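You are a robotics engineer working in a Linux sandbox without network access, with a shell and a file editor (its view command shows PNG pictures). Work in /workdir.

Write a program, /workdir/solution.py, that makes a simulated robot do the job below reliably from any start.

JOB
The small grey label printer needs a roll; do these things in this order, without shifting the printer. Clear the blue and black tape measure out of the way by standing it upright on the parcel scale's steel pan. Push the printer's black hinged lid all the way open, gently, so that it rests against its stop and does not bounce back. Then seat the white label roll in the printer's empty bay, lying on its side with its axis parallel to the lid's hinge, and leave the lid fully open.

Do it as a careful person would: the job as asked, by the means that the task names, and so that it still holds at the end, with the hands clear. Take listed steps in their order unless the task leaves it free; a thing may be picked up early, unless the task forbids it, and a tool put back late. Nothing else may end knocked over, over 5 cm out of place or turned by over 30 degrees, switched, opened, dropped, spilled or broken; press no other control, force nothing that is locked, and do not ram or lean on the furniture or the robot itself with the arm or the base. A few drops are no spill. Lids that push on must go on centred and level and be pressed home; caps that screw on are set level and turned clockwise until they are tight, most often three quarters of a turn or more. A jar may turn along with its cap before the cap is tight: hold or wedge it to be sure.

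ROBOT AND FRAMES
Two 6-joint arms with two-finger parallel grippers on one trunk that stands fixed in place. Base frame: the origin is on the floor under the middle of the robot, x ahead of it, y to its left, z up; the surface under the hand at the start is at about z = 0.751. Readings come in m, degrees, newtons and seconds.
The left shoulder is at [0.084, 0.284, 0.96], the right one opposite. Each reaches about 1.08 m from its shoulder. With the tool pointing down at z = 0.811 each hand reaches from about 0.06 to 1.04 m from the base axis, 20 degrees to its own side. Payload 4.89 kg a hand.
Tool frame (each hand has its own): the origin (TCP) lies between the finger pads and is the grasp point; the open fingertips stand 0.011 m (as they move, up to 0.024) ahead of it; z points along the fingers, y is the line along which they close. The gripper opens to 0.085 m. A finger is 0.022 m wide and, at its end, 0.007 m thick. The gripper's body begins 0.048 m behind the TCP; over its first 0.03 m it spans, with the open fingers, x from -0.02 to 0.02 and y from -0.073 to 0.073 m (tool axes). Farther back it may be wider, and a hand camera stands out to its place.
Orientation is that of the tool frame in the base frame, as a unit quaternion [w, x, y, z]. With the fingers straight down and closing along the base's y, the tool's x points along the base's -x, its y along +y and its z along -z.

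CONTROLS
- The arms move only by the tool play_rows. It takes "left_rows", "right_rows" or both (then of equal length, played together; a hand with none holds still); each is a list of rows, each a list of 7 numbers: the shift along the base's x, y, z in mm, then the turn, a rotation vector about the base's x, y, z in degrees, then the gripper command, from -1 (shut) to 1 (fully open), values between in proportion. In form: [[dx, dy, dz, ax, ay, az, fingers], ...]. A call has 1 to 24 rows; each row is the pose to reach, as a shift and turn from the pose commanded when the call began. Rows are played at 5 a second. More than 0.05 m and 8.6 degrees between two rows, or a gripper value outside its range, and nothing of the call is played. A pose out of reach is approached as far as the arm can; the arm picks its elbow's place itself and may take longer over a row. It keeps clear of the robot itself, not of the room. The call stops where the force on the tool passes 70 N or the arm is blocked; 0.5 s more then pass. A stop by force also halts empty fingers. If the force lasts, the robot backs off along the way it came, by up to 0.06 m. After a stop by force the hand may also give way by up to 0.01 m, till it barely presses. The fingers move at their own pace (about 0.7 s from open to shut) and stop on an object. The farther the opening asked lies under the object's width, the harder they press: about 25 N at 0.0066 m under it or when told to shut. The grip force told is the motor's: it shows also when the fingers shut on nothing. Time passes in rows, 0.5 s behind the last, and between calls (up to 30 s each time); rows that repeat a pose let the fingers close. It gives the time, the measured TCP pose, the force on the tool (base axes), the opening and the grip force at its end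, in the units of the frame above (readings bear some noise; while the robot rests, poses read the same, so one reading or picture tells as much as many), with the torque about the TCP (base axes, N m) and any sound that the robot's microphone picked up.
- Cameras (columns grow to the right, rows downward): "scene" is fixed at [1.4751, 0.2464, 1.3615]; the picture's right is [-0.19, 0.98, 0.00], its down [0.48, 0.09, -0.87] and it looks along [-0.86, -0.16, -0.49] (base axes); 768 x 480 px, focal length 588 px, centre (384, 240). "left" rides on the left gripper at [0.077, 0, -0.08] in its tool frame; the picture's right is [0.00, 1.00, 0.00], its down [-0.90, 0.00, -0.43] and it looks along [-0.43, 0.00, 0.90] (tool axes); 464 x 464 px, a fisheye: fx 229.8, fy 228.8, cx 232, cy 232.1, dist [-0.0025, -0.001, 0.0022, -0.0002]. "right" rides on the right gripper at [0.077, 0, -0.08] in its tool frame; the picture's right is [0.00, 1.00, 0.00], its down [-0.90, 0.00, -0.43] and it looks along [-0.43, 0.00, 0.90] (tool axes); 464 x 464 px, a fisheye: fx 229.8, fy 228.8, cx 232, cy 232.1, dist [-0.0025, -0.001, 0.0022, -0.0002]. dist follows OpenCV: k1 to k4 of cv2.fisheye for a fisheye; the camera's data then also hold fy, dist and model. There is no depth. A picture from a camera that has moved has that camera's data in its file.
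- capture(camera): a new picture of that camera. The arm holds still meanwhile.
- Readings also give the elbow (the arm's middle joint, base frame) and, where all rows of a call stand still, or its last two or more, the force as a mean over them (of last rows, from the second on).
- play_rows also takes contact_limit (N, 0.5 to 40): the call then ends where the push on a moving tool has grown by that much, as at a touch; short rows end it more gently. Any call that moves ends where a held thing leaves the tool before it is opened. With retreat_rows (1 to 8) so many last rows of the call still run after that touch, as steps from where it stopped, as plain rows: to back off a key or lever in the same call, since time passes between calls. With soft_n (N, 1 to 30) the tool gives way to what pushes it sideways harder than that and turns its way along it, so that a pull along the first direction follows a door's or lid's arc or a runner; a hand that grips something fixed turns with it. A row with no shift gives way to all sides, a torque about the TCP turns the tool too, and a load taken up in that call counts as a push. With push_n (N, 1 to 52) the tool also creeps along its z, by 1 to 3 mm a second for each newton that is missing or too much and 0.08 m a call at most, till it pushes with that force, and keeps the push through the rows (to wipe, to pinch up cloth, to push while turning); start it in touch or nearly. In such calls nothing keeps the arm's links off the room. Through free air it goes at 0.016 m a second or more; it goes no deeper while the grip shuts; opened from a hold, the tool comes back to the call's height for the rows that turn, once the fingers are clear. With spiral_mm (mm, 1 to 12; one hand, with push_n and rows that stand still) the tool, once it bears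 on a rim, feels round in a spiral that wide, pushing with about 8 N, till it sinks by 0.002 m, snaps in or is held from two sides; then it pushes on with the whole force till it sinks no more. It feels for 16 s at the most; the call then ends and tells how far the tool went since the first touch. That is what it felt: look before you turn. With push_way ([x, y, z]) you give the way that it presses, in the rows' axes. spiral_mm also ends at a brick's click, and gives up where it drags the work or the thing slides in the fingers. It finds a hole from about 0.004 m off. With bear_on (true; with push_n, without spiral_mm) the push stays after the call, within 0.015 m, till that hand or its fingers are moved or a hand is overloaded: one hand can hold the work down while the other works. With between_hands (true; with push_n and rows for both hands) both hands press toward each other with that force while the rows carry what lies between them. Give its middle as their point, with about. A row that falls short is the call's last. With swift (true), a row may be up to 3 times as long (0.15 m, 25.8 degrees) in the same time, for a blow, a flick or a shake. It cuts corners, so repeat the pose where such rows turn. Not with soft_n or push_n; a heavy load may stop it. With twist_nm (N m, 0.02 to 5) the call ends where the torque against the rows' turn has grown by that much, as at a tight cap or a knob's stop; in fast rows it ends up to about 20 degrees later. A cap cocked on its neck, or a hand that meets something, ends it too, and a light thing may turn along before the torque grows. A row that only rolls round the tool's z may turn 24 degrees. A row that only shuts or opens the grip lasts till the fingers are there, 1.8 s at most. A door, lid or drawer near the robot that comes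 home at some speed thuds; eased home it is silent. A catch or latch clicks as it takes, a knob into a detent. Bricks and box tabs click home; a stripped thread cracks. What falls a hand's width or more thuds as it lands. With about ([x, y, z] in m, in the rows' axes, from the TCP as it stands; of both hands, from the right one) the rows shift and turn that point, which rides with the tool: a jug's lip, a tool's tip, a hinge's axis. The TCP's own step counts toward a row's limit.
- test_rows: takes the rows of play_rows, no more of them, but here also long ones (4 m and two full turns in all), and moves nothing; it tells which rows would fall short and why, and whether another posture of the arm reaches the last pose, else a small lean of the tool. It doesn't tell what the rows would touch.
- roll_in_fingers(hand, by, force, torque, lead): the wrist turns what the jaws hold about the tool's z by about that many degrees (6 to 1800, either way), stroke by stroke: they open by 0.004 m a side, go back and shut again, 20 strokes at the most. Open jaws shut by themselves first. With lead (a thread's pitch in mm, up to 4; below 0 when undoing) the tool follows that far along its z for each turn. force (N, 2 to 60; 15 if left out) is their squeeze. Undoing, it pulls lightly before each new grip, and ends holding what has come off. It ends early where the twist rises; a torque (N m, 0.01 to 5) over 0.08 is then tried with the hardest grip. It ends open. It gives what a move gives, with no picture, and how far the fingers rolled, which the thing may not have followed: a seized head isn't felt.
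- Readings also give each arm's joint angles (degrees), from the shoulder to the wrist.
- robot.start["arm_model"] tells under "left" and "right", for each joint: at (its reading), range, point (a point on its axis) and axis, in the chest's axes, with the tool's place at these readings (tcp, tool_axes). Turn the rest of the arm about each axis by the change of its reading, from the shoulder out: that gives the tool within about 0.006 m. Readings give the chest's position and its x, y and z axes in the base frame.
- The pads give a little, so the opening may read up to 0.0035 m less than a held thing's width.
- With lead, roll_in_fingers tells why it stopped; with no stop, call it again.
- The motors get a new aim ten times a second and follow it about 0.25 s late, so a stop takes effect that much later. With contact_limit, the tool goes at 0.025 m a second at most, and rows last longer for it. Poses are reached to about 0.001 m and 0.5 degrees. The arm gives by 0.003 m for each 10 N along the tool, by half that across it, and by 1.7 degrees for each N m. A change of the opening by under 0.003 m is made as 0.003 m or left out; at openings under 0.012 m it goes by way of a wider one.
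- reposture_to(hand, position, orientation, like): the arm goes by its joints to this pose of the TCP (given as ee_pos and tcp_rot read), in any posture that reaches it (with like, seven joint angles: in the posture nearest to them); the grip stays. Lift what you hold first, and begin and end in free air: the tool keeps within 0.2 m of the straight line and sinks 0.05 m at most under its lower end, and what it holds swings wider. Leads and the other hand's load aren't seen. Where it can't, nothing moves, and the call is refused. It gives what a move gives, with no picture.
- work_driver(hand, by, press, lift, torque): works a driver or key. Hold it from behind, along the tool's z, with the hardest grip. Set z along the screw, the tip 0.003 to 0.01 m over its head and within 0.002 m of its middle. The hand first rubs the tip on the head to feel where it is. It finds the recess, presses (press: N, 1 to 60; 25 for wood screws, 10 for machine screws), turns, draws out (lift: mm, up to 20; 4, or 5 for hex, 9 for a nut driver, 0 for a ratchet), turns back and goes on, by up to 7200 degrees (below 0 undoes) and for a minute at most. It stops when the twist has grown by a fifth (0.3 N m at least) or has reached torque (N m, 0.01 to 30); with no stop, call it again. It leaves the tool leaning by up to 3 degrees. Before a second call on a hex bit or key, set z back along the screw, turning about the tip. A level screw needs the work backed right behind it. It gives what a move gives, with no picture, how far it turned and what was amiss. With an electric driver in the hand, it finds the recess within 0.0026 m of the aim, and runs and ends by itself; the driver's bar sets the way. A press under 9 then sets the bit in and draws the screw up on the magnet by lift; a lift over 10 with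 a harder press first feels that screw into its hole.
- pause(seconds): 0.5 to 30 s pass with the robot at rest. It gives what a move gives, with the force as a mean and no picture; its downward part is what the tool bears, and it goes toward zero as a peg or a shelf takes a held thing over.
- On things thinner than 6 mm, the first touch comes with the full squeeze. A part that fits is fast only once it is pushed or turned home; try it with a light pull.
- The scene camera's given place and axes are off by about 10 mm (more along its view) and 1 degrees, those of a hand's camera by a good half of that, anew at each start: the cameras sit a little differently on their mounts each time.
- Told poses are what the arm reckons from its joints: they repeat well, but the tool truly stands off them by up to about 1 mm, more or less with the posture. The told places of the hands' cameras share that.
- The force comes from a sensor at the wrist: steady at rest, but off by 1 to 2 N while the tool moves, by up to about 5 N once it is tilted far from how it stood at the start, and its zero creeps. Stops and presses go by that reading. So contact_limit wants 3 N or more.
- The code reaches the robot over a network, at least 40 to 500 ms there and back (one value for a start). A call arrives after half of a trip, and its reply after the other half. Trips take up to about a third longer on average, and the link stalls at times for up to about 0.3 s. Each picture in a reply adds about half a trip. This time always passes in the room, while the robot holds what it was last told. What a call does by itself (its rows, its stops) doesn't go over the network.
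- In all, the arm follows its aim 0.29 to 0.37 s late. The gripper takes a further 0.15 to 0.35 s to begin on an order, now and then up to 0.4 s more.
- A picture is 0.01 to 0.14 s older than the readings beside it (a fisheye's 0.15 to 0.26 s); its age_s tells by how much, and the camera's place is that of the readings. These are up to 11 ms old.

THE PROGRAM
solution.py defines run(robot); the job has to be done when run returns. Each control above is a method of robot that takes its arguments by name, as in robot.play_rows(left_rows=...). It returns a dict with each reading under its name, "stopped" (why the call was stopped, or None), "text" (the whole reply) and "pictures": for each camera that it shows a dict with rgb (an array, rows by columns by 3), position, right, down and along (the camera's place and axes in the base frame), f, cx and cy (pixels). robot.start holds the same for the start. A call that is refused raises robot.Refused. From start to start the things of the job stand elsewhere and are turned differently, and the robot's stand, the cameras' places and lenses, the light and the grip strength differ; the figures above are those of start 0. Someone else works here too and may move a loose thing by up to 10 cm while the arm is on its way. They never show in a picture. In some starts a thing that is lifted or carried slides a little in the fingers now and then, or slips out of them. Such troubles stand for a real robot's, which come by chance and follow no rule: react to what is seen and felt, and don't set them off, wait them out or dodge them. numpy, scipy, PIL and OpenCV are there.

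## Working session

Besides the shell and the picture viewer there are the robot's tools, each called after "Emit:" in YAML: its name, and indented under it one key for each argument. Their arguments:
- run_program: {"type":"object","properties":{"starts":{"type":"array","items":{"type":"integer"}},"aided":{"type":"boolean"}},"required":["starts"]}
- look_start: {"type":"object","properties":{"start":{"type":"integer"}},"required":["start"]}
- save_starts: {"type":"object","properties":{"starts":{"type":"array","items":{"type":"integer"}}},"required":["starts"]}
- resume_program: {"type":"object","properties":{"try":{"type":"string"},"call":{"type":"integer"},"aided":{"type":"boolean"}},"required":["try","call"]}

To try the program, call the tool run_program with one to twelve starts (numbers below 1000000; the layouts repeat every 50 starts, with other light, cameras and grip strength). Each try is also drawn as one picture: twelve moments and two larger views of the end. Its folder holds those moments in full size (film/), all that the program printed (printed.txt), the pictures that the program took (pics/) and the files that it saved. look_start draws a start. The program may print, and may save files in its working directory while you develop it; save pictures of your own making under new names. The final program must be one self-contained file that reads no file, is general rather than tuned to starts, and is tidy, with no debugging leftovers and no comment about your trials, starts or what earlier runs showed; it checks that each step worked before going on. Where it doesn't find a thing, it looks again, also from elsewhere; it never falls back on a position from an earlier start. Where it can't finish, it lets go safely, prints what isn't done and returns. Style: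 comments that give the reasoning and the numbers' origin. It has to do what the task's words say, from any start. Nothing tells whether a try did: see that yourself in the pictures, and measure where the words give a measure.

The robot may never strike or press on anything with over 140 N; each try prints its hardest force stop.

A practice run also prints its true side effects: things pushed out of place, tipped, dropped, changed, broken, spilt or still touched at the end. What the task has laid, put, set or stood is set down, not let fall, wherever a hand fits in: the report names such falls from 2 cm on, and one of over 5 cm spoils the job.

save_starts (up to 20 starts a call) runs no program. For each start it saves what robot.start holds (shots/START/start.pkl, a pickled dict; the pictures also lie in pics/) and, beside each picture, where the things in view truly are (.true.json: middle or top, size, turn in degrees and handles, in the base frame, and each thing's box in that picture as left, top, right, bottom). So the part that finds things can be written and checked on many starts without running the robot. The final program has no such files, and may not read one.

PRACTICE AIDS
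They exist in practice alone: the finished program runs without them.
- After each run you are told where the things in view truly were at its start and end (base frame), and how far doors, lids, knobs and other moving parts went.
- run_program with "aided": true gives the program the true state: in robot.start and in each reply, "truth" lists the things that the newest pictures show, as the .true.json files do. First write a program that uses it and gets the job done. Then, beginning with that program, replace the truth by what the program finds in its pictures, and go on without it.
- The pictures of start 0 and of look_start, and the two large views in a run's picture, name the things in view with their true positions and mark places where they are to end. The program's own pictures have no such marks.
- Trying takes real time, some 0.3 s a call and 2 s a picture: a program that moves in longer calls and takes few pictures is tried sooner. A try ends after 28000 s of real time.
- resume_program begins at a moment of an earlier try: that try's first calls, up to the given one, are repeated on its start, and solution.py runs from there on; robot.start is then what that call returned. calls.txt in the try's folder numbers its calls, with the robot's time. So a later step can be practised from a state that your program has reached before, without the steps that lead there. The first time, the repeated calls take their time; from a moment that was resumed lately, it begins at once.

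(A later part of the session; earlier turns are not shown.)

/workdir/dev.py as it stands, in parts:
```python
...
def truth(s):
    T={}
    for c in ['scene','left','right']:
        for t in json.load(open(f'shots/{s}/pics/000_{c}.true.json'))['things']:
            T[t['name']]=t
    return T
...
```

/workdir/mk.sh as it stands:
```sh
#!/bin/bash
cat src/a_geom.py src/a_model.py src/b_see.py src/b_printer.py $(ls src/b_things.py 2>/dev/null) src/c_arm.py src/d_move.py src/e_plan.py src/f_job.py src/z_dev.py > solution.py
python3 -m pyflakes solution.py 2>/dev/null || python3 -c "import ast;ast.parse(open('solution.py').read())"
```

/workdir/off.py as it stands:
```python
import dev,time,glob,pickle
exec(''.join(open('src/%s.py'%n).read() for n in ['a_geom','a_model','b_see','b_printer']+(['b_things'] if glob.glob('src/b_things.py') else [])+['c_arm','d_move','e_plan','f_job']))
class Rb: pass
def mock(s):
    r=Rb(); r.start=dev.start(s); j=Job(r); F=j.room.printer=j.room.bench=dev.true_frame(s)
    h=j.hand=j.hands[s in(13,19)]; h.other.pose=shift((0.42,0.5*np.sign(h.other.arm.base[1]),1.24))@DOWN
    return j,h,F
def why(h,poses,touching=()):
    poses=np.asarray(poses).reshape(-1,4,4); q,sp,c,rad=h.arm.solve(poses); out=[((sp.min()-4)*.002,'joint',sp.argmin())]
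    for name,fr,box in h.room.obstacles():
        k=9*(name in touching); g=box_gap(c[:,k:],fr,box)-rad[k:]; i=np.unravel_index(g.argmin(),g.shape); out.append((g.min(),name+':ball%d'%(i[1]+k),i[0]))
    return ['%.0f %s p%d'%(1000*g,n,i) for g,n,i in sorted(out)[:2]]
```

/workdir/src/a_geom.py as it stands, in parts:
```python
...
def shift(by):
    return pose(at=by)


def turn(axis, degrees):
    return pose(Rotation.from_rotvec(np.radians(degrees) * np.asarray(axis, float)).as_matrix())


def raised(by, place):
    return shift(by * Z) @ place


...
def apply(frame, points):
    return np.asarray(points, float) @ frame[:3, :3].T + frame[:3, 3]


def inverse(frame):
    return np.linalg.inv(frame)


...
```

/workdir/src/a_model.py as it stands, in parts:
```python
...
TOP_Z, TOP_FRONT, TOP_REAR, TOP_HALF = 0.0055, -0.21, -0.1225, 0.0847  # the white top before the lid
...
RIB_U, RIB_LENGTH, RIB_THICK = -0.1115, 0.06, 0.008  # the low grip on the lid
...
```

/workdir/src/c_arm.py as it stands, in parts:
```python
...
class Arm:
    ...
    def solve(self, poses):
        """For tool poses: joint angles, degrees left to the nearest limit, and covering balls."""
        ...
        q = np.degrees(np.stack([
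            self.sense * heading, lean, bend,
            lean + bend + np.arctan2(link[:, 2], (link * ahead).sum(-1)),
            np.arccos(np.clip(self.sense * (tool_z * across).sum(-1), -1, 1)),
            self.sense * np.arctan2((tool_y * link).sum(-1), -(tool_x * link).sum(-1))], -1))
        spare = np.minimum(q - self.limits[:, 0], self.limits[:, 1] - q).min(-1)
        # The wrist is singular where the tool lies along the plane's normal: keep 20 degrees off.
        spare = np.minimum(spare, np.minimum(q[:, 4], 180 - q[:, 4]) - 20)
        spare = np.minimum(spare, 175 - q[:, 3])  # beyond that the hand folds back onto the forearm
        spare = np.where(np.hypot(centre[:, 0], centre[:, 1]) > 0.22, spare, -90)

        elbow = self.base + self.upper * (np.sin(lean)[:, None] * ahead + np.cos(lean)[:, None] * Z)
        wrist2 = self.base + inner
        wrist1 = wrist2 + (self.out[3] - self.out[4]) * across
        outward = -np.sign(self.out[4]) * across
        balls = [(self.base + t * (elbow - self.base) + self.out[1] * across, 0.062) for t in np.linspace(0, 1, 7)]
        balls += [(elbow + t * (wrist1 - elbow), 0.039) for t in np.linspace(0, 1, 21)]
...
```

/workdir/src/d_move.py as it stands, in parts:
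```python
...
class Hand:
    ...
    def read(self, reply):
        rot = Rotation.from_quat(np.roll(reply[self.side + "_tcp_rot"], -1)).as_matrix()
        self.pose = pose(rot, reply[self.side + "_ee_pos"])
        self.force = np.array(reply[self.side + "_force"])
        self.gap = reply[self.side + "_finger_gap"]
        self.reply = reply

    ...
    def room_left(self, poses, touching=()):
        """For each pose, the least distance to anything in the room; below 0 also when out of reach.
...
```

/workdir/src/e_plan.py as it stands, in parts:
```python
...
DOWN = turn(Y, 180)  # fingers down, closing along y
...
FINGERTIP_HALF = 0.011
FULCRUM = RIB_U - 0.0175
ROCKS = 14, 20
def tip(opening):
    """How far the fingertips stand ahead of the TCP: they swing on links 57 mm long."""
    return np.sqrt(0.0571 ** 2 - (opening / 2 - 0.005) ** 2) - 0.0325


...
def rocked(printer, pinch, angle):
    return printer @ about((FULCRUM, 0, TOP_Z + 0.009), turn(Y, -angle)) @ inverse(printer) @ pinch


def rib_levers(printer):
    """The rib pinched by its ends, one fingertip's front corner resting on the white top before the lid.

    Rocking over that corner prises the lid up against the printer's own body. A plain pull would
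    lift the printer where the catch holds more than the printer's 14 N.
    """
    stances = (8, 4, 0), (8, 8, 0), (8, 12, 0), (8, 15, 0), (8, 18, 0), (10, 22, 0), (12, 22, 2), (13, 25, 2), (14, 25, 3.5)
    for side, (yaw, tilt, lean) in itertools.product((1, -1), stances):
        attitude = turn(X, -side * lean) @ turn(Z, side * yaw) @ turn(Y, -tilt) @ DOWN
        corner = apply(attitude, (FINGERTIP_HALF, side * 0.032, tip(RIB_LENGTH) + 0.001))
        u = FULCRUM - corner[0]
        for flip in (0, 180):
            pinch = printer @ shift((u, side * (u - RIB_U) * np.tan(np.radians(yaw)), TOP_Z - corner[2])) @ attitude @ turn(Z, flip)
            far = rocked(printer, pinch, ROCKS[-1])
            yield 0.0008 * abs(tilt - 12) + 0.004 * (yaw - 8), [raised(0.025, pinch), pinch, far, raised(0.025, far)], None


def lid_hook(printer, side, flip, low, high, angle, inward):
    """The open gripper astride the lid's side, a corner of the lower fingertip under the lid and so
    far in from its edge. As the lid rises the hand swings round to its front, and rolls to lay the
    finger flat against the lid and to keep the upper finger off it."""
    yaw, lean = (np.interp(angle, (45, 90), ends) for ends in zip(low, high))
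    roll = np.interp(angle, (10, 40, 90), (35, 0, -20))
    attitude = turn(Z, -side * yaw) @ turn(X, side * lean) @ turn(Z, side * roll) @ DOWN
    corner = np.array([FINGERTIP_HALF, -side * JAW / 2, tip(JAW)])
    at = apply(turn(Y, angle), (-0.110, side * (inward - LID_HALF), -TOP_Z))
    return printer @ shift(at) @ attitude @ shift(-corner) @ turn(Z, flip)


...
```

```bash
cd /workdir && sed -i 's/k=9\*(name/k=11*(name/' off.py && cat > t28.py <<'E'
from off import *
np.set_printoptions(precision=0,suppress=True,linewidth=200)
for s in (4,27,7,14,24,31):
    j,h,F=mock(s); print('==',s, h.arm.limits.tolist() if s==4 else '')
    res=[]
    for k,(d,poses,_) in enumerate(rib_levers(F)):
        r=h.room_left(poses,('printer','lid')).min(); q=h.arm.solve(poses)[0]
        res.append((r,k,why(h,poses,('printer','lid')),q[2]))
    for r in sorted(res,key=lambda r:-r[0])[:5]: print('%.0f'%(1000*r[0]),'side',r[1]//18,'stance',r[1]%18//2,'flip',r[1]%2,*r[2:])
E
python3 t28.py
```

```text
== 4 [[-170.0, 170.0], [-95.0, 112.0], [2.0, 164.0], [-66.0, 273.0], [-170.0, 170.0], [-175.0, 175.0]]
-8 side 0 stance 7 flip 0 ['-8 lamp switch:ball35 p1', '2 joint p2'] [ 12.  47.  80. 170. 105.  25.]
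-8 side 0 stance 7 flip 1 ['-8 lamp switch:ball35 p1', '2 joint p2'] [  12.   47.   80.  170.  105. -155.]
-10 side 0 stance 5 flip 0 ['-10 lamp switch:ball35 p1', '11 joint p2'] [ 12.  47.  79. 166. 105.  22.]
-10 side 0 stance 5 flip 1 ['-10 lamp switch:ball35 p1', '11 joint p2'] [  12.   47.   79.  166.  105. -158.]
-10 side 0 stance 8 flip 0 ['-10 lamp switch:ball35 p1', '2 joint p2'] [ 12.  47.  81. 170. 104.  26.]
== 27 
-1 side 0 stance 4 flip 0 ['-1 lamp switch:ball35 p1', '6 joint p2'] [ 14.  37.  94. 168. 100.  18.]
-1 side 0 stance 4 flip 1 ['-1 lamp switch:ball35 p1', '6 joint p2'] [  14.   37.   94.  168.  100. -162.]
-3 side 0 stance 3 flip 0 ['-3 lamp switch:ball34 p1', '15 joint p2'] [ 14.  37.  93. 163.  99.  18.]
-3 side 0 stance 3 flip 1 ['-3 lamp switch:ball34 p1', '15 joint p2'] [  14.   37.   93.  163.   99. -162.]
-4 side 0 stance 2 flip 0 ['-4 lamp switch:ball34 p1', '15 post:ball36 p0'] [ 14.  37.  91. 159.  98.  18.]
== 7 
4 side 0 stance 3 flip 0 ['4 lamp switch:ball35 p1', '8 joint p2'] [ 10.  35.  98. 167.  99.  18.]
4 side 0 stance 3 flip 1 ['4 lamp switch:ball35 p1', '8 joint p2'] [  10.   35.   98.  167.   99. -162.]
4 side 0 stance 2 flip 0 ['4 lamp switch:ball35 p1', '17 post:ball35 p1'] [ 10.  35.  96. 162.  98.  18.]
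4 side 0 stance 2 flip 1 ['4 lamp switch:ball35 p1', '17 post:ball35 p1'] [  10.   35.   96.  162.   98. -162.]
2 side 0 stance 1 flip 0 ['2 lamp switch:ball35 p2', '14 post:ball35 p0'] [  9.  35.  94. 156.  96.  18.]
== 14 
2 side 0 stance 3 flip 0 ['2 lamp switch:ball35 p1', '10 joint p2'] [ 11.  36.  97. 166.  99.  18.]
2 side 0 stance 3 flip 1 ['2 lamp switch:ball35 p1', '10 joint p2'] [  11.   36.   97.  166.   99. -162.]
1 side 0 stance 2 flip 0 ['1 lamp switch:ball35 p1', '15 post:ball35 p1'] [ 10.  35.  95. 161.  98.  18.]
1 side 0 stance 2 flip 1 ['1 lamp switch:ball35 p1', '15 post:ball35 p1'] [  10.   35.   95.  161.   98. -162.]
0 side 0 stance 1 flip 0 ['0 lamp switch:ball35 p2', '12 post:ball35 p0'] [ 10.  35.  92. 155.  97.  18.]
== 24 
2 side 0 stance 4 flip 0 ['2 lamp switch:ball35 p1', '3 joint p2'] [  8.  38.  95. 170. 100.  18.]
2 side 0 stance 4 flip 1 ['2 lamp switch:ball35 p1', '3 joint p2'] [   8.   38.   95.  170.  100. -162.]
1 side 0 stance 3 flip 0 ['1 lamp switch:ball35 p1', '12 joint p2'] [  8.  38.  94. 165.  99.  18.]
1 side 0 stance 3 flip 1 ['1 lamp switch:ball35 p1', '12 joint p2'] [   8.   38.   94.  165.   99. -162.]
0 side 0 stance 2 flip 0 ['0 lamp switch:ball34 p1', '17 post:ball35 p1'] [  8.  37.  92. 160.  98.  18.]
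== 31 
1 side 0 stance 4 flip 0 ['1 lamp switch:ball35 p1', '2 joint p2'] [  7.  38.  95. 170. 100.  18.]
1 side 0 stance 4 flip 1 ['1 lamp switch:ball35 p1', '2 joint p2'] [   7.   38.   95.  170.  100. -162.]
0 side 0 stance 3 flip 0 ['0 lamp switch:ball35 p1', '12 joint p2'] [  7.  37.  94. 165.  99.  18.]
0 side 0 stance 3 flip 1 ['0 lamp switch:ball35 p1', '12 joint p2'] [   7.   37.   94.  165.   99. -162.]
-0 side 0 stance 2 flip 0 ['-0 lamp switch:ball35 p1', '16 post:ball35 p1'] [  6.  37.  92. 160.  98.  18.]
```

```bash
cd /workdir && ls runs | tail -30 && cat calls.py && cat > t29.py <<'E'
import glob,pickle,numpy as np
np.set_printoptions(precision=0,suppress=True,linewidth=200)
out=[]
for f in sorted(glob.glob('runs/*/calls.pkl')):
    for n,name,k,r in pickle.load(open(f,'rb')):
        for side in('left','right'):
            q=r.get(side+'_joint angles')
            if q and name=='play_rows' and side+'_rows' in k and q[4]>160:
                x=[l for l in r['text'].split('\n') if l and not l.startswith(('left','right','chest','time','truth'))]
                out.append((q[4],f[5:-10],n,q,str(x)[:200]))
for o in sorted(out)[-25:]: print(*o)
E
python3 t29.py
```

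```text
013_start22
014_start12
014_start122
014_start26
014_start36
014_start51
014_start59
014_start6
014_start71
014_start72
014_start9
015_start22
016_start22
017_start13
017_start22
018_start22
018_start27
018_start35
018_start37
018_start4
018_start5
018_start51
018_start8
019_start35
020_start35
021_start35
022_start2
022_start3
022_start35
022_start4
import pickle,sys,numpy as np
np.set_printoptions(precision=1,suppress=True,linewidth=200)
for n,name,k,r in pickle.load(open('runs/%s/calls.pkl'%sys.argv[1],'rb')):
    if int(sys.argv[2])<=n<=int(sys.argv[3]) and name!='capture':
        sd='right' if 'right_rows' in k else 'left'; rows=k.get(sd+'_rows',[[]])
        print(n,r['time_s'],len(rows),np.array(rows[-1]),k.get('contact_limit'),r[sd+'_ee_pos'],r[sd+'_force'],r[sd+'_ft_torque'],r[sd+'_finger_gap'],r[sd+'_finger_force'],str(r['stopped'])[:18],r[sd+'_joint angles'] if len(sys.argv)>4 else '')
160.1 022_start4 102 [16.9, 73.7, 0.0, 23.5, 160.1, 115.2, -98.0] []
160.5 022_start4 101 [16.9, 73.3, 0.0, 24.3, 160.5, 115.2, -98.0] []
160.7 022_start4 100 [17.0, 73.0, 0.0, 24.9, 160.7, 115.3, -98.0] []
161.1 022_start4 99 [17.0, 72.7, 0.0, 25.5, 161.1, 115.3, -98.0] []
161.4 022_start4 98 [17.0, 72.4, 0.0, 26.1, 161.4, 115.3, -97.9] []
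161.7 022_start4 97 [17.0, 72.1, 0.0, 26.7, 161.7, 115.3, -97.9] []
161.9 022_start4 94 [17.1, 71.9, 0.0, 27.2, 161.9, 115.4, -97.9] []
161.9 022_start4 96 [17.1, 71.9, 0.0, 27.2, 161.9, 115.4, -97.9] []
162.0 022_start4 113 [17.1, 71.8, 0.0, 27.3, 162.0, 115.4, -97.9] []
164.6 022_start2 8 [22.2, 23.5, 0.0, 107.1, 164.6, 102.8, -131.5] []
164.6 022_start2 9 [22.2, 23.5, 0.0, 107.0, 164.6, 102.8, -131.4] []
164.9 022_start35 65 [19.5, 72.0, 0.0, 27.9, 164.9, 106.8, -101.9] []
165.4 022_start35 63 [19.6, 71.9, 0.0, 28.2, 165.4, 106.8, -102.0] []
165.4 022_start35 64 [19.5, 71.9, 0.0, 28.2, 165.4, 106.8, -102.0] []
165.6 022_start35 62 [19.5, 71.5, 0.0, 28.8, 165.6, 106.8, -102.0] []
165.9 022_start35 61 [19.6, 71.3, 0.0, 29.3, 165.9, 106.9, -102.0] []
166.1 022_start35 60 [19.6, 71.0, 0.0, 29.8, 166.1, 106.9, -102.0] []
166.4 022_start35 59 [19.6, 70.7, 0.0, 30.4, 166.4, 106.9, -102.0] []
166.7 022_start35 58 [19.6, 70.5, 0.0, 30.9, 166.7, 106.9, -102.0] []
166.9 022_start35 57 [19.6, 70.2, 0.0, 31.4, 166.9, 106.9, -102.0] []
167.2 022_start35 56 [19.6, 70.0, 0.0, 31.9, 167.2, 106.9, -102.0] []
167.3 022_start35 66 [19.7, 69.9, 0.0, 32.1, 167.3, 106.9, -102.0] []
167.4 022_start35 54 [19.7, 69.7, 0.0, 32.4, 167.4, 107.0, -102.0] []
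168.8 022_start4 114 [18.6, 62.3, 0.0, 43.6, 168.8, 116.6, -97.3] []
173.8 022_start35 67 [20.7, 60.4, 0.0, 48.2, 173.8, 107.9, -101.5] []
```

View /workdir/shots/4/pics/000_scene.png

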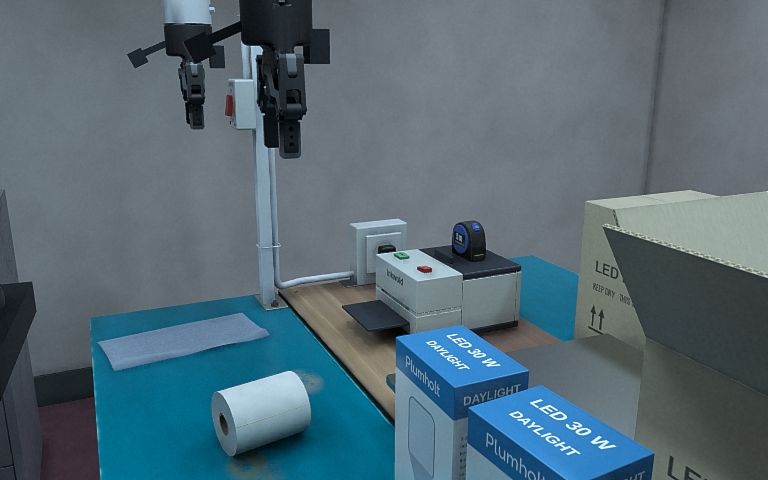

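```bash
cd /workdir && grep -h '^   #' runs/*/notes.txt | sed 's/^   #[0-9]* //; s/[0-9.]\+/N/g' | cut -c1-220 | sort | uniq -c | sort -rn | head -30; grep -n "short\|reach" runs/*/notes.txt | cut -c1-300 | head
```

```text
     27 stopped in row N (left hand): the force on the tool changed by as much as was asked; the commanded pose now lies on the row's line, as far along as the tool got ["stopped in row N (left hand): the force on the tool chang
      3 stopped in row N (left hand): the held thing left the tool; the commanded pose is now the measured one ['stopped in row N (left hand): the held thing left the tool; the commanded pose is now the measured one']
      1 stopped in row N (left hand): the arm was blocked (forearm on something outside); the commanded pose is now the measured one ['the left forearm leant on something, up to N N', 'hardest press of base, trunk or arm so far:
      1 None ['heard: click']
runs/022_start4/notes.txt:46:#125 278s TROUBLE the arm has no room or reach to lift the lid lid -0.0 [45. 10.  0.] [44.  3.  0.] F [ 0.6 -0.5 -0.8] gap 0.0245
runs/022_start4/notes.txt:48:#127 283s TROUBLE the arm has no room or reach to take the lid by its rib lid -0.0 [45. 10.  0.] [44.  3.  0.] F [ 0.3 -0.6 -0.2] gap 0.0847
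```

```bash
cd /workdir && sed -i 's/        spare = np.minimum(spare, 175 - q\[:, 3\])  # beyond that the hand folds back onto the forearm/        spare = np.minimum(spare, q[:, 3] - 20)  # below that the hand folds back under the forearm/' src/c_arm.py && python3 t28.py; grep -n "forearm" runs/*/notes.txt | cut -c1-400
```

```text
== 4 [[-170.0, 170.0], [-95.0, 112.0], [2.0, 164.0], [-66.0, 273.0], [-170.0, 170.0], [-175.0, 175.0]]
-8 side 0 stance 7 flip 0 ['-8 lamp switch:ball35 p1', '17 post:ball37 p1'] [ 12.  47.  80. 170. 105.  25.]
-8 side 0 stance 7 flip 1 ['-8 lamp switch:ball35 p1', '17 post:ball37 p1'] [  12.   47.   80.  170.  105. -155.]
-10 side 0 stance 5 flip 0 ['-10 lamp switch:ball35 p1', '15 post:ball37 p0'] [ 12.  47.  79. 166. 105.  22.]
-10 side 0 stance 5 flip 1 ['-10 lamp switch:ball35 p1', '15 post:ball37 p0'] [  12.   47.   79.  166.  105. -158.]
-10 side 0 stance 8 flip 0 ['-10 lamp switch:ball35 p1', '14 post:ball37 p1'] [ 12.  47.  81. 170. 104.  26.]
== 27 
5 side 0 stance 7 flip 0 ['5 lamp switch:ball35 p1', '26 printer:ball11 p2'] [ 15.  39.  97. 178. 103.  23.]
5 side 0 stance 7 flip 1 ['5 lamp switch:ball35 p1', '28 joint p2'] [  15.   39.   97.  178.  103. -157.]
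4 side 0 stance 5 flip 0 ['4 lamp switch:ball35 p1', '27 post:ball37 p0'] [ 15.  38.  96. 174. 103.  20.]
4 side 0 stance 5 flip 1 ['4 lamp switch:ball35 p1', '22 joint p2'] [  15.   38.   96.  174.  103. -160.]
2 side 0 stance 8 flip 0 ['2 lamp switch:ball35 p1', '26 post:ball37 p1'] [ 15.  38.  97. 178. 102.  24.]
== 7 
7 side 0 stance 7 flip 0 ['7 lamp switch:ball35 p1', '26 printer:ball11 p2'] [ 11.  37. 102. 182. 103.  23.]
7 side 0 stance 7 flip 1 ['7 lamp switch:ball35 p1', '27 joint p2'] [  11.   37.  102.  182.  103. -157.]
7 side 0 stance 5 flip 0 ['7 lamp switch:ball35 p1', '29 printer:ball11 p2'] [ 11.  37. 101. 178. 103.  20.]
7 side 0 stance 5 flip 1 ['7 lamp switch:ball35 p1', '21 joint p2'] [  11.   37.  101.  178.  103. -160.]
5 side 0 stance 8 flip 0 ['5 lamp switch:ball35 p1', '27 printer:ball11 p2'] [ 11.  37. 102. 182. 102.  24.]
== 14 
5 side 0 stance 7 flip 0 ['5 lamp switch:ball35 p1', '26 printer:ball11 p2'] [ 12.  38. 101. 181. 103.  23.]
5 side 0 stance 7 flip 1 ['5 lamp switch:ball35 p1', '28 joint p2'] [  12.   38.  101.  181.  103. -157.]
5 side 0 stance 5 flip 0 ['5 lamp switch:ball35 p1', '27 post:ball37 p0'] [ 12.  37. 100. 177. 103.  20.]
5 side 0 stance 5 flip 1 ['5 lamp switch:ball35 p1', '22 joint p2'] [  12.   37.  100.  177.  103. -160.]
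3 side 0 stance 8 flip 0 ['3 lamp switch:ball35 p1', '26 post:ball37 p1'] [ 12.  37. 101. 181. 102.  24.]
== 24 
7 side 0 stance 7 flip 0 ['7 lamp switch:ball35 p1', '26 printer:ball11 p2'] [  9.  39.  98. 180. 103.  23.]
7 side 0 stance 7 flip 1 ['7 lamp switch:ball35 p1', '27 joint p2'] [   9.   39.   98.  180.  103. -157.]
6 side 0 stance 5 flip 0 ['6 lamp switch:ball35 p1', '29 post:ball37 p0'] [  9.  39.  97. 176. 103.  20.]
6 side 0 stance 5 flip 1 ['6 lamp switch:ball35 p1', '21 joint p2'] [   9.   39.   97.  176.  103. -160.]
4 side 0 stance 8 flip 0 ['4 lamp switch:ball35 p1', '27 printer:ball11 p2'] [  9.  39.  98. 180. 102.  24.]
== 31 
6 side 0 stance 7 flip 0 ['6 lamp switch:ball35 p1', '26 printer:ball11 p2'] [  8.  39.  98. 180. 103.  23.]
6 side 0 stance 7 flip 1 ['6 lamp switch:ball35 p1', '28 joint p2'] [   8.   39.   98.  180.  103. -157.]
5 side 0 stance 5 flip 0 ['5 lamp switch:ball35 p1', '28 post:ball37 p0'] [  8.  39.  97. 176. 103.  20.]
5 side 0 stance 5 flip 1 ['5 lamp switch:ball35 p1', '22 joint p2'] [   8.   39.   97.  176.  103. -160.]
3 side 0 stance 8 flip 0 ['3 lamp switch:ball35 p1', '26 post:ball37 p1'] [  8.  39.  98. 180. 102.  24.]
runs/021_start35/notes.txt:1:   #39 stopped in row 3 (left hand): the arm was blocked (forearm on something outside); the commanded pose is now the measured one ['the left forearm leant on something, up to 76 N', 'hardest press of base, trunk or arm so far: 76 N', 'stops so far: 1', 'stopped in row 3 (left hand): the arm was blocked (forearm on something outside); the commanded pose is now the mea
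```

```bash
cd /workdir && cat > t30.py <<'E'
from off import *
np.set_printoptions(precision=0,suppress=True,linewidth=200)
def lever(printer,side,yaw,tilt,lean,flip=0):
    attitude = turn(X, lean) @ turn(Z, side * yaw) @ turn(Y, -tilt) @ DOWN
    corner = apply(attitude, (FINGERTIP_HALF, side * 0.032, tip(RIB_LENGTH) + 0.001))
    u = FULCRUM - corner[0]
    pinch = printer @ shift((u, side * (u - RIB_U) * np.tan(np.radians(yaw)), TOP_Z - corner[2])) @ attitude @ turn(Z, flip)
    far = rocked(printer, pinch, ROCKS[-1])
    return [raised(0.025, pinch), pinch, far, raised(0.025, far)]
for s in (4,27):
    j,h,F=mock(s); print('==',s,'shoulder',apply(inverse(F),h.arm.base)*1000,apply(inverse(F),h.other.arm.base)*1000, h.arm.out, h.arm.hand)
    for side,yaw in ((1,8),(1,14),(-1,8),(-1,5)):
      for lean in (0,1,2,3.5,5):
        print(side,yaw,'lean',lean,np.array([1000*h.room_left(lever(F,side,yaw,t,lean),('printer','lid')).min() for t in (0,4,8,12,18,25,32,40)]))
E
python3 t30.py
```

```text
== 4 shoulder [-921.  315.   86.] [-990. -522.   86.] [ 0. -0. -0. -0. -0. -0.] 0.24197999
1 8 lean 0 [-35. -30. -26. -23. -16.  -7.  -0.   9.]
1 8 lean 1 [-32. -27. -24. -20. -13.  -5.   2.  11.]
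1 8 lean 2 [-29. -24. -22. -17. -10.  -3.   4.  13.]
1 8 lean 3.5 [-25. -22. -18. -13.  -7.   0.   8.  17.]
1 8 lean 5 [-21. -19. -15. -10.  -4.   4.  11.  17.]
1 14 lean 0 [-35. -28. -26. -19. -12.  -2.   8.  13.]
1 14 lean 1 [-32. -27. -23. -16.  -9.   0.  10.  13.]
1 14 lean 2 [-29. -25. -21. -14.  -7.   2.  12.  13.]
1 14 lean 3.5 [-25. -22. -17. -11.  -4.   6.  14.  12.]
1 14 lean 5 [-23. -19. -13.  -8.  -0.  10.  13.  12.]
-1 8 lean 0 [-35. -33. -31. -32. -30. -28. -26. -24.]
-1 8 lean 1 [-32. -31. -29. -30. -28. -26. -24. -21.]
-1 8 lean 2 [-30. -28. -27. -27. -25. -23. -21. -19.]
-1 8 lean 3.5 [-26. -24. -24. -23. -22. -20. -18. -16.]
-1 8 lean 5 [-22. -22. -21. -20. -18. -16. -14. -12.]
-1 5 lean 0 [-35. -33. -30. -30. -27. -24. -21. -17.]
-1 5 lean 1 [-33. -30. -27. -28. -25. -22. -18. -15.]
-1 5 lean 2 [-30. -27. -26. -25. -22. -19. -16. -12.]
-1 5 lean 3.5 [-26. -23. -23. -21. -19. -15. -12.  -9.]
-1 5 lean 5 [-22. -20. -20. -18. -15. -12.  -9.  -6.]
== 27 shoulder [-857.  263.   83.] [-838. -577.   83.] [ 0. -0. -0. -0. -0. -0.] 0.24204047999999997
1 8 lean 0 [-9. -7. -5. -4. -1.  4. 11. 19.]
1 8 lean 1 [-7. -5. -3. -2.  2.  7. 14. 19.]
1 8 lean 2 [-6. -3. -1.  1.  4.  9. 16. 18.]
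1 8 lean 3.5 [-3. -0.  2.  4.  7. 13. 19. 18.]
1 8 lean 5 [-1.  3.  5.  7. 10. 16. 18. 17.]
1 14 lean 0 [-10.  -6.  -3.  -1.   3.  10.  17.  13.]
1 14 lean 1 [-8. -5. -2.  1.  5. 13. 16. 13.]
1 14 lean 2 [-7. -3.  0.  3.  7. 15. 15. 13.]
1 14 lean 3.5 [-4. -0.  3.  6. 11. 18. 14. 12.]
1 14 lean 5 [-2.  2.  6.  9. 14. 19. 13. 12.]
-1 8 lean 0 [-10. -10. -10. -12. -16. -15. -14. -13.]
-1 8 lean 1 [ -7.  -7.  -8. -10. -13. -12. -12. -11.]
-1 8 lean 2 [ -5.  -5.  -6.  -8. -10. -10.  -9.  -8.]
-1 8 lean 3.5 [-3. -2. -2. -4. -6. -6. -6. -5.]
-1 8 lean 5 [-0.  1.  1. -1. -3. -3. -2. -2.]
-1 5 lean 0 [ -9.  -9.  -9. -11. -13. -11.  -9.  -6.]
-1 5 lean 1 [ -7.  -7.  -7.  -8. -10.  -9.  -7.  -4.]
-1 5 lean 2 [-5. -4. -5. -6. -8. -6. -4. -2.]
-1 5 lean 3.5 [-2. -1. -1. -2. -4. -3. -1.  1.]
-1 5 lean 5 [0. 2. 2. 1. 0. 1. 3. 4.]
```

```bash
cd /workdir && python3 - <<'E'
import re
p='src/e_plan.py'; s=open(p).read()
s=s.replace("(8, 18, 0), (10, 22, 0), (12, 22, 2), (13, 25, 2), (14, 25, 3.5)","(8, 18, 0.5), (10, 21, 1), (12, 24, 1), (14, 27, 1)")
s=s.replace("turn(X, -side * lean)","turn(X, side * lean)")
open(p,'w').write(s)
E
./mk.sh; python3 -c "
import dev;print(dev.truth(4)['printer lid'])"; grep -h "touch\|rocked\|let go" runs/02[12]*/notes.txt | cut -c1-200; (python3 t27.py 0 > o0.txt & python3 t27.py 1 > o1.txt; wait; sort -n o0.txt o1.txt)
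```

```text
{'name': 'printer lid', 'centre': [0.942, 0.177, 0.874], 'handles': [[0.892, 0.173, 0.888]], 'moves': 'turns', 'axis': [-0.08, 1.0, 0.0], 'pivot': [1.004, 0.182, 0.874], 'now': -0.0, 'shut_open': [0.0, 100.0], 'box': [318, 314, 383, 353]}
#43 121s touch lid -0.0 [0. 0. 0.] [0. 0. 0.] F [-0.6 -0.9  1. ] gap 0.07 -0.0007
#46 127s rocked lid 2.8 [0. 1. 0.] [-1.  0.  0.] F [ 3.1 -1.9 -3.2] gap 0.0608
#47 130s let go lid 2.6 [0. 1. 0.] [0. 0. 0.] F [ 0.3 -0.8  0.2] gap 0.074 3.4
#42 105s touch lid -0.0 [0. 0. 0.] [0. 0. 0.] F [ 0.1 -0.5  1.5] gap 0.0703 -0.0011
#45 111s rocked lid 2.7 [ 0. -1.  0.] [0. 0. 0.] F [ 2.1  2.7 -2.8] gap 0.0609
#46 113s let go lid 2.6 [ 0. -1.  0.] [0. 0. 0.] F [-0.5 -0.5  0.4] gap 0.0738 3.2
#44 119s touch lid -0.0 [0. 0. 0.] [0. 0. 0.] F [ 0.5 -0.5 -0.4] gap 0.0245 0.0009
#82 193s touch lid -0.0 [12.  3.  0.] [11.  1.  0.] F [ 0.4 -0.5  0.6] gap 0.024 0.0009
#120 268s touch lid -0.0 [28.  5.  0.] [28.  2.  0.] F [ 0.2 -0.6  0.5] gap 0.0235 0.001
0|tape lean 15/15 w32 16 rows top 0.074 room 11|lever 12 room 13|roll lean 12/18 w80 20 rows top 0.097 room 8|1s
1|tape lean 10/10 w32 14 rows top 0.074 room 12|lever 12 room 26|roll lean 12/14 w80 22 rows top 0.093 room 9|1s
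2|tape lean 15/15 w32 16 rows top 0.074 room 11|lever 18 room 14|roll lean 12/18 w80 24 rows top 0.097 room 8|1s
3|tape lean 15/15 w32 16 rows top 0.074 room 11|lever 12 room 15|roll lean 12/18 w80 20 rows top 0.097 room 8|1s
4|tape lean 55/55 w32 FALLBACK NOWAY|lever 27 room 3|roll lean 18/22 w80 20 rows top 0.097 room 9|3s
5|tape lean 19/15 w32 23 rows top 0.076 room 10|lever 18 room 12|roll lean 12/18 w80 23 rows top 0.097 room 8|1s
6|tape lean 10/10 w32 19 rows top 0.074 room 11|lever 12 room 20|roll lean 6/14 w80 22 rows top 0.097 room 8|1s
7|tape lean 25/25 w32 14 rows top 0.073 room 11|lever 18 room 6|roll lean 18/22 w80 23 rows top 0.097 room 9|1s
8|tape lean 20/20 w32 14 rows top 0.074 room 12|lever 12 room 10|roll lean 12/18 w80 22 rows top 0.097 room 8|1s
9|tape lean 10/10 w32 14 rows top 0.074 room 11|lever 12 room 27|roll lean 6/14 w80 23 rows top 0.093 room 8|1s
10|tape lean 16/15 w32 18 rows top 0.075 room 11|lever 18 room 10|roll lean 12/18 w80 22 rows top 0.097 room 8|1s
11|tape lean 20/20 w32 16 rows top 0.074 room 11|lever 18 room 9|roll lean 12/18 w80 22 rows top 0.093 room 8|1s
12|tape lean 25/25 w32 20 rows top 0.074 room 11|lever 12 room 27|roll lean 6/14 w80 20 rows top 0.097 room 8|1s
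13|tape lean 25/25 w32 12 rows top 0.073 room 11|lever 12 room 48|roll lean 10/13 w80 13 rows top 0.098 room 8|2s
14|tape lean 25/25 w32 16 rows top 0.073 room 12|lever 21 room 7|roll lean 18/22 w80 25 rows top 0.097 room 9|1s
15|tape lean 20/20 w32 15 rows top 0.074 room 11|lever 18 room 10|roll lean 12/18 w80 27 rows top 0.097 room 8|1s
16|tape lean 15/15 w32 19 rows top 0.074 room 11|lever 18 room 12|roll lean 12/18 w80 21 rows top 0.097 room 8|1s
17|tape lean 15/15 w32 14 rows top 0.074 room 11|lever 12 room 14|roll lean 12/18 w80 21 rows top 0.097 room 8|1s
18|tape lean 21/20 w32 16 rows top 0.075 room 11|lever 21 room 12|roll lean 18/22 w80 18 rows top 0.097 room 9|1s
19|tape lean 20/20 w32 11 rows top 0.074 room 10|lever 12 room 44|roll lean 18/22 w80 14 rows top 0.097 room 8|2s
20|tape lean 20/20 w32 12 rows top 0.074 room 10|lever 21 room 11|roll lean 18/22 w80 24 rows top 0.097 room 9|1s
21|tape lean 5/5 w32 15 rows top 0.074 room 10|lever 12 room 32|roll lean 6/14 w80 23 rows top 0.097 room 8|1s
22|tape lean 5/5 w32 16 rows top 0.074 room 11|lever 12 room 29|roll lean 6/14 w80 18 rows top 0.097 room 8|1s
23|tape lean 15/15 w32 18 rows top 0.074 room 11|lever 18 room 15|roll lean 16/18 w80 38 rows top 0.141 room 7|1s
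24|tape lean 20/20 w32 19 rows top 0.074 room 11|lever 21 room 8|roll lean 18/22 w80 17 rows top 0.097 room 9|1s
25|tape lean 15/15 w32 21 rows top 0.074 room 10|lever 18 room 16|roll lean 12/18 w80 19 rows top 0.097 room 8|1s
26|tape lean 10/10 w32 16 rows top 0.074 room 11|lever 12 room 28|roll lean 6/14 w80 22 rows top 0.097 room 8|1s
27|tape lean 25/25 w32 12 rows top 0.074 room 11|lever 24 room 10|roll lean 18/22 w80 15 rows top 0.097 room 8|1s
28|tape lean 15/15 w32 14 rows top 0.074 room 11|lever 12 room 11|roll lean 12/18 w80 22 rows top 0.097 room 8|1s
29|tape lean 16/10 w32 16 rows top 0.076 room 12|lever 12 room 17|roll lean 6/14 w80 14 rows top 0.097 room 8|1s
30|tape lean 15/15 w32 16 rows top 0.074 room 11|lever 18 room 14|roll lean 12/18 w80 17 rows top 0.097 room 8|1s
31|tape lean 25/25 w32 16 rows top 0.074 room 11|lever 21 room 7|roll lean 18/22 w80 21 rows top 0.097 room 8|1s
32|tape lean 15/15 w32 23 rows top 0.074 room 11|lever 12 room 23|roll lean 6/14 w80 16 rows top 0.098 room 8|1s
33|tape lean 10/10 w32 14 rows top 0.074 room 12|lever 12 room 23|roll lean 12/14 w80 19 rows top 0.097 room 8|1s
34|tape lean 22/20 w32 24 rows top 0.076 room 12|lever 24 room 12|roll lean 18/22 w80 16 rows top 0.097 room 8|1s
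35|tape lean 16/10 w32 16 rows top 0.076 room 12|lever 12 room 20|roll lean 6/14 w80 22 rows top 0.097 room 8|1s
36|tape lean 15/15 w32 19 rows top 0.074 room 10|lever 12 room 18|roll lean 6/14 w80 21 rows top 0.097 room 8|1s
37|tape lean 20/20 w32 12 rows top 0.074 room 11|lever 18 room 9|roll lean 12/18 w80 20 rows top 0.097 room 8|1s
38|tape lean 15/15 w32 16 rows top 0.074 room 11|lever 12 room 18|roll lean 6/14 w80 20 rows top 0.097 room 8|1s
39|tape lean 15/15 w32 16 rows top 0.074 room 12|lever 12 room 35|roll lean 0/13 w80 19 rows top 0.098 room 8|1s
```

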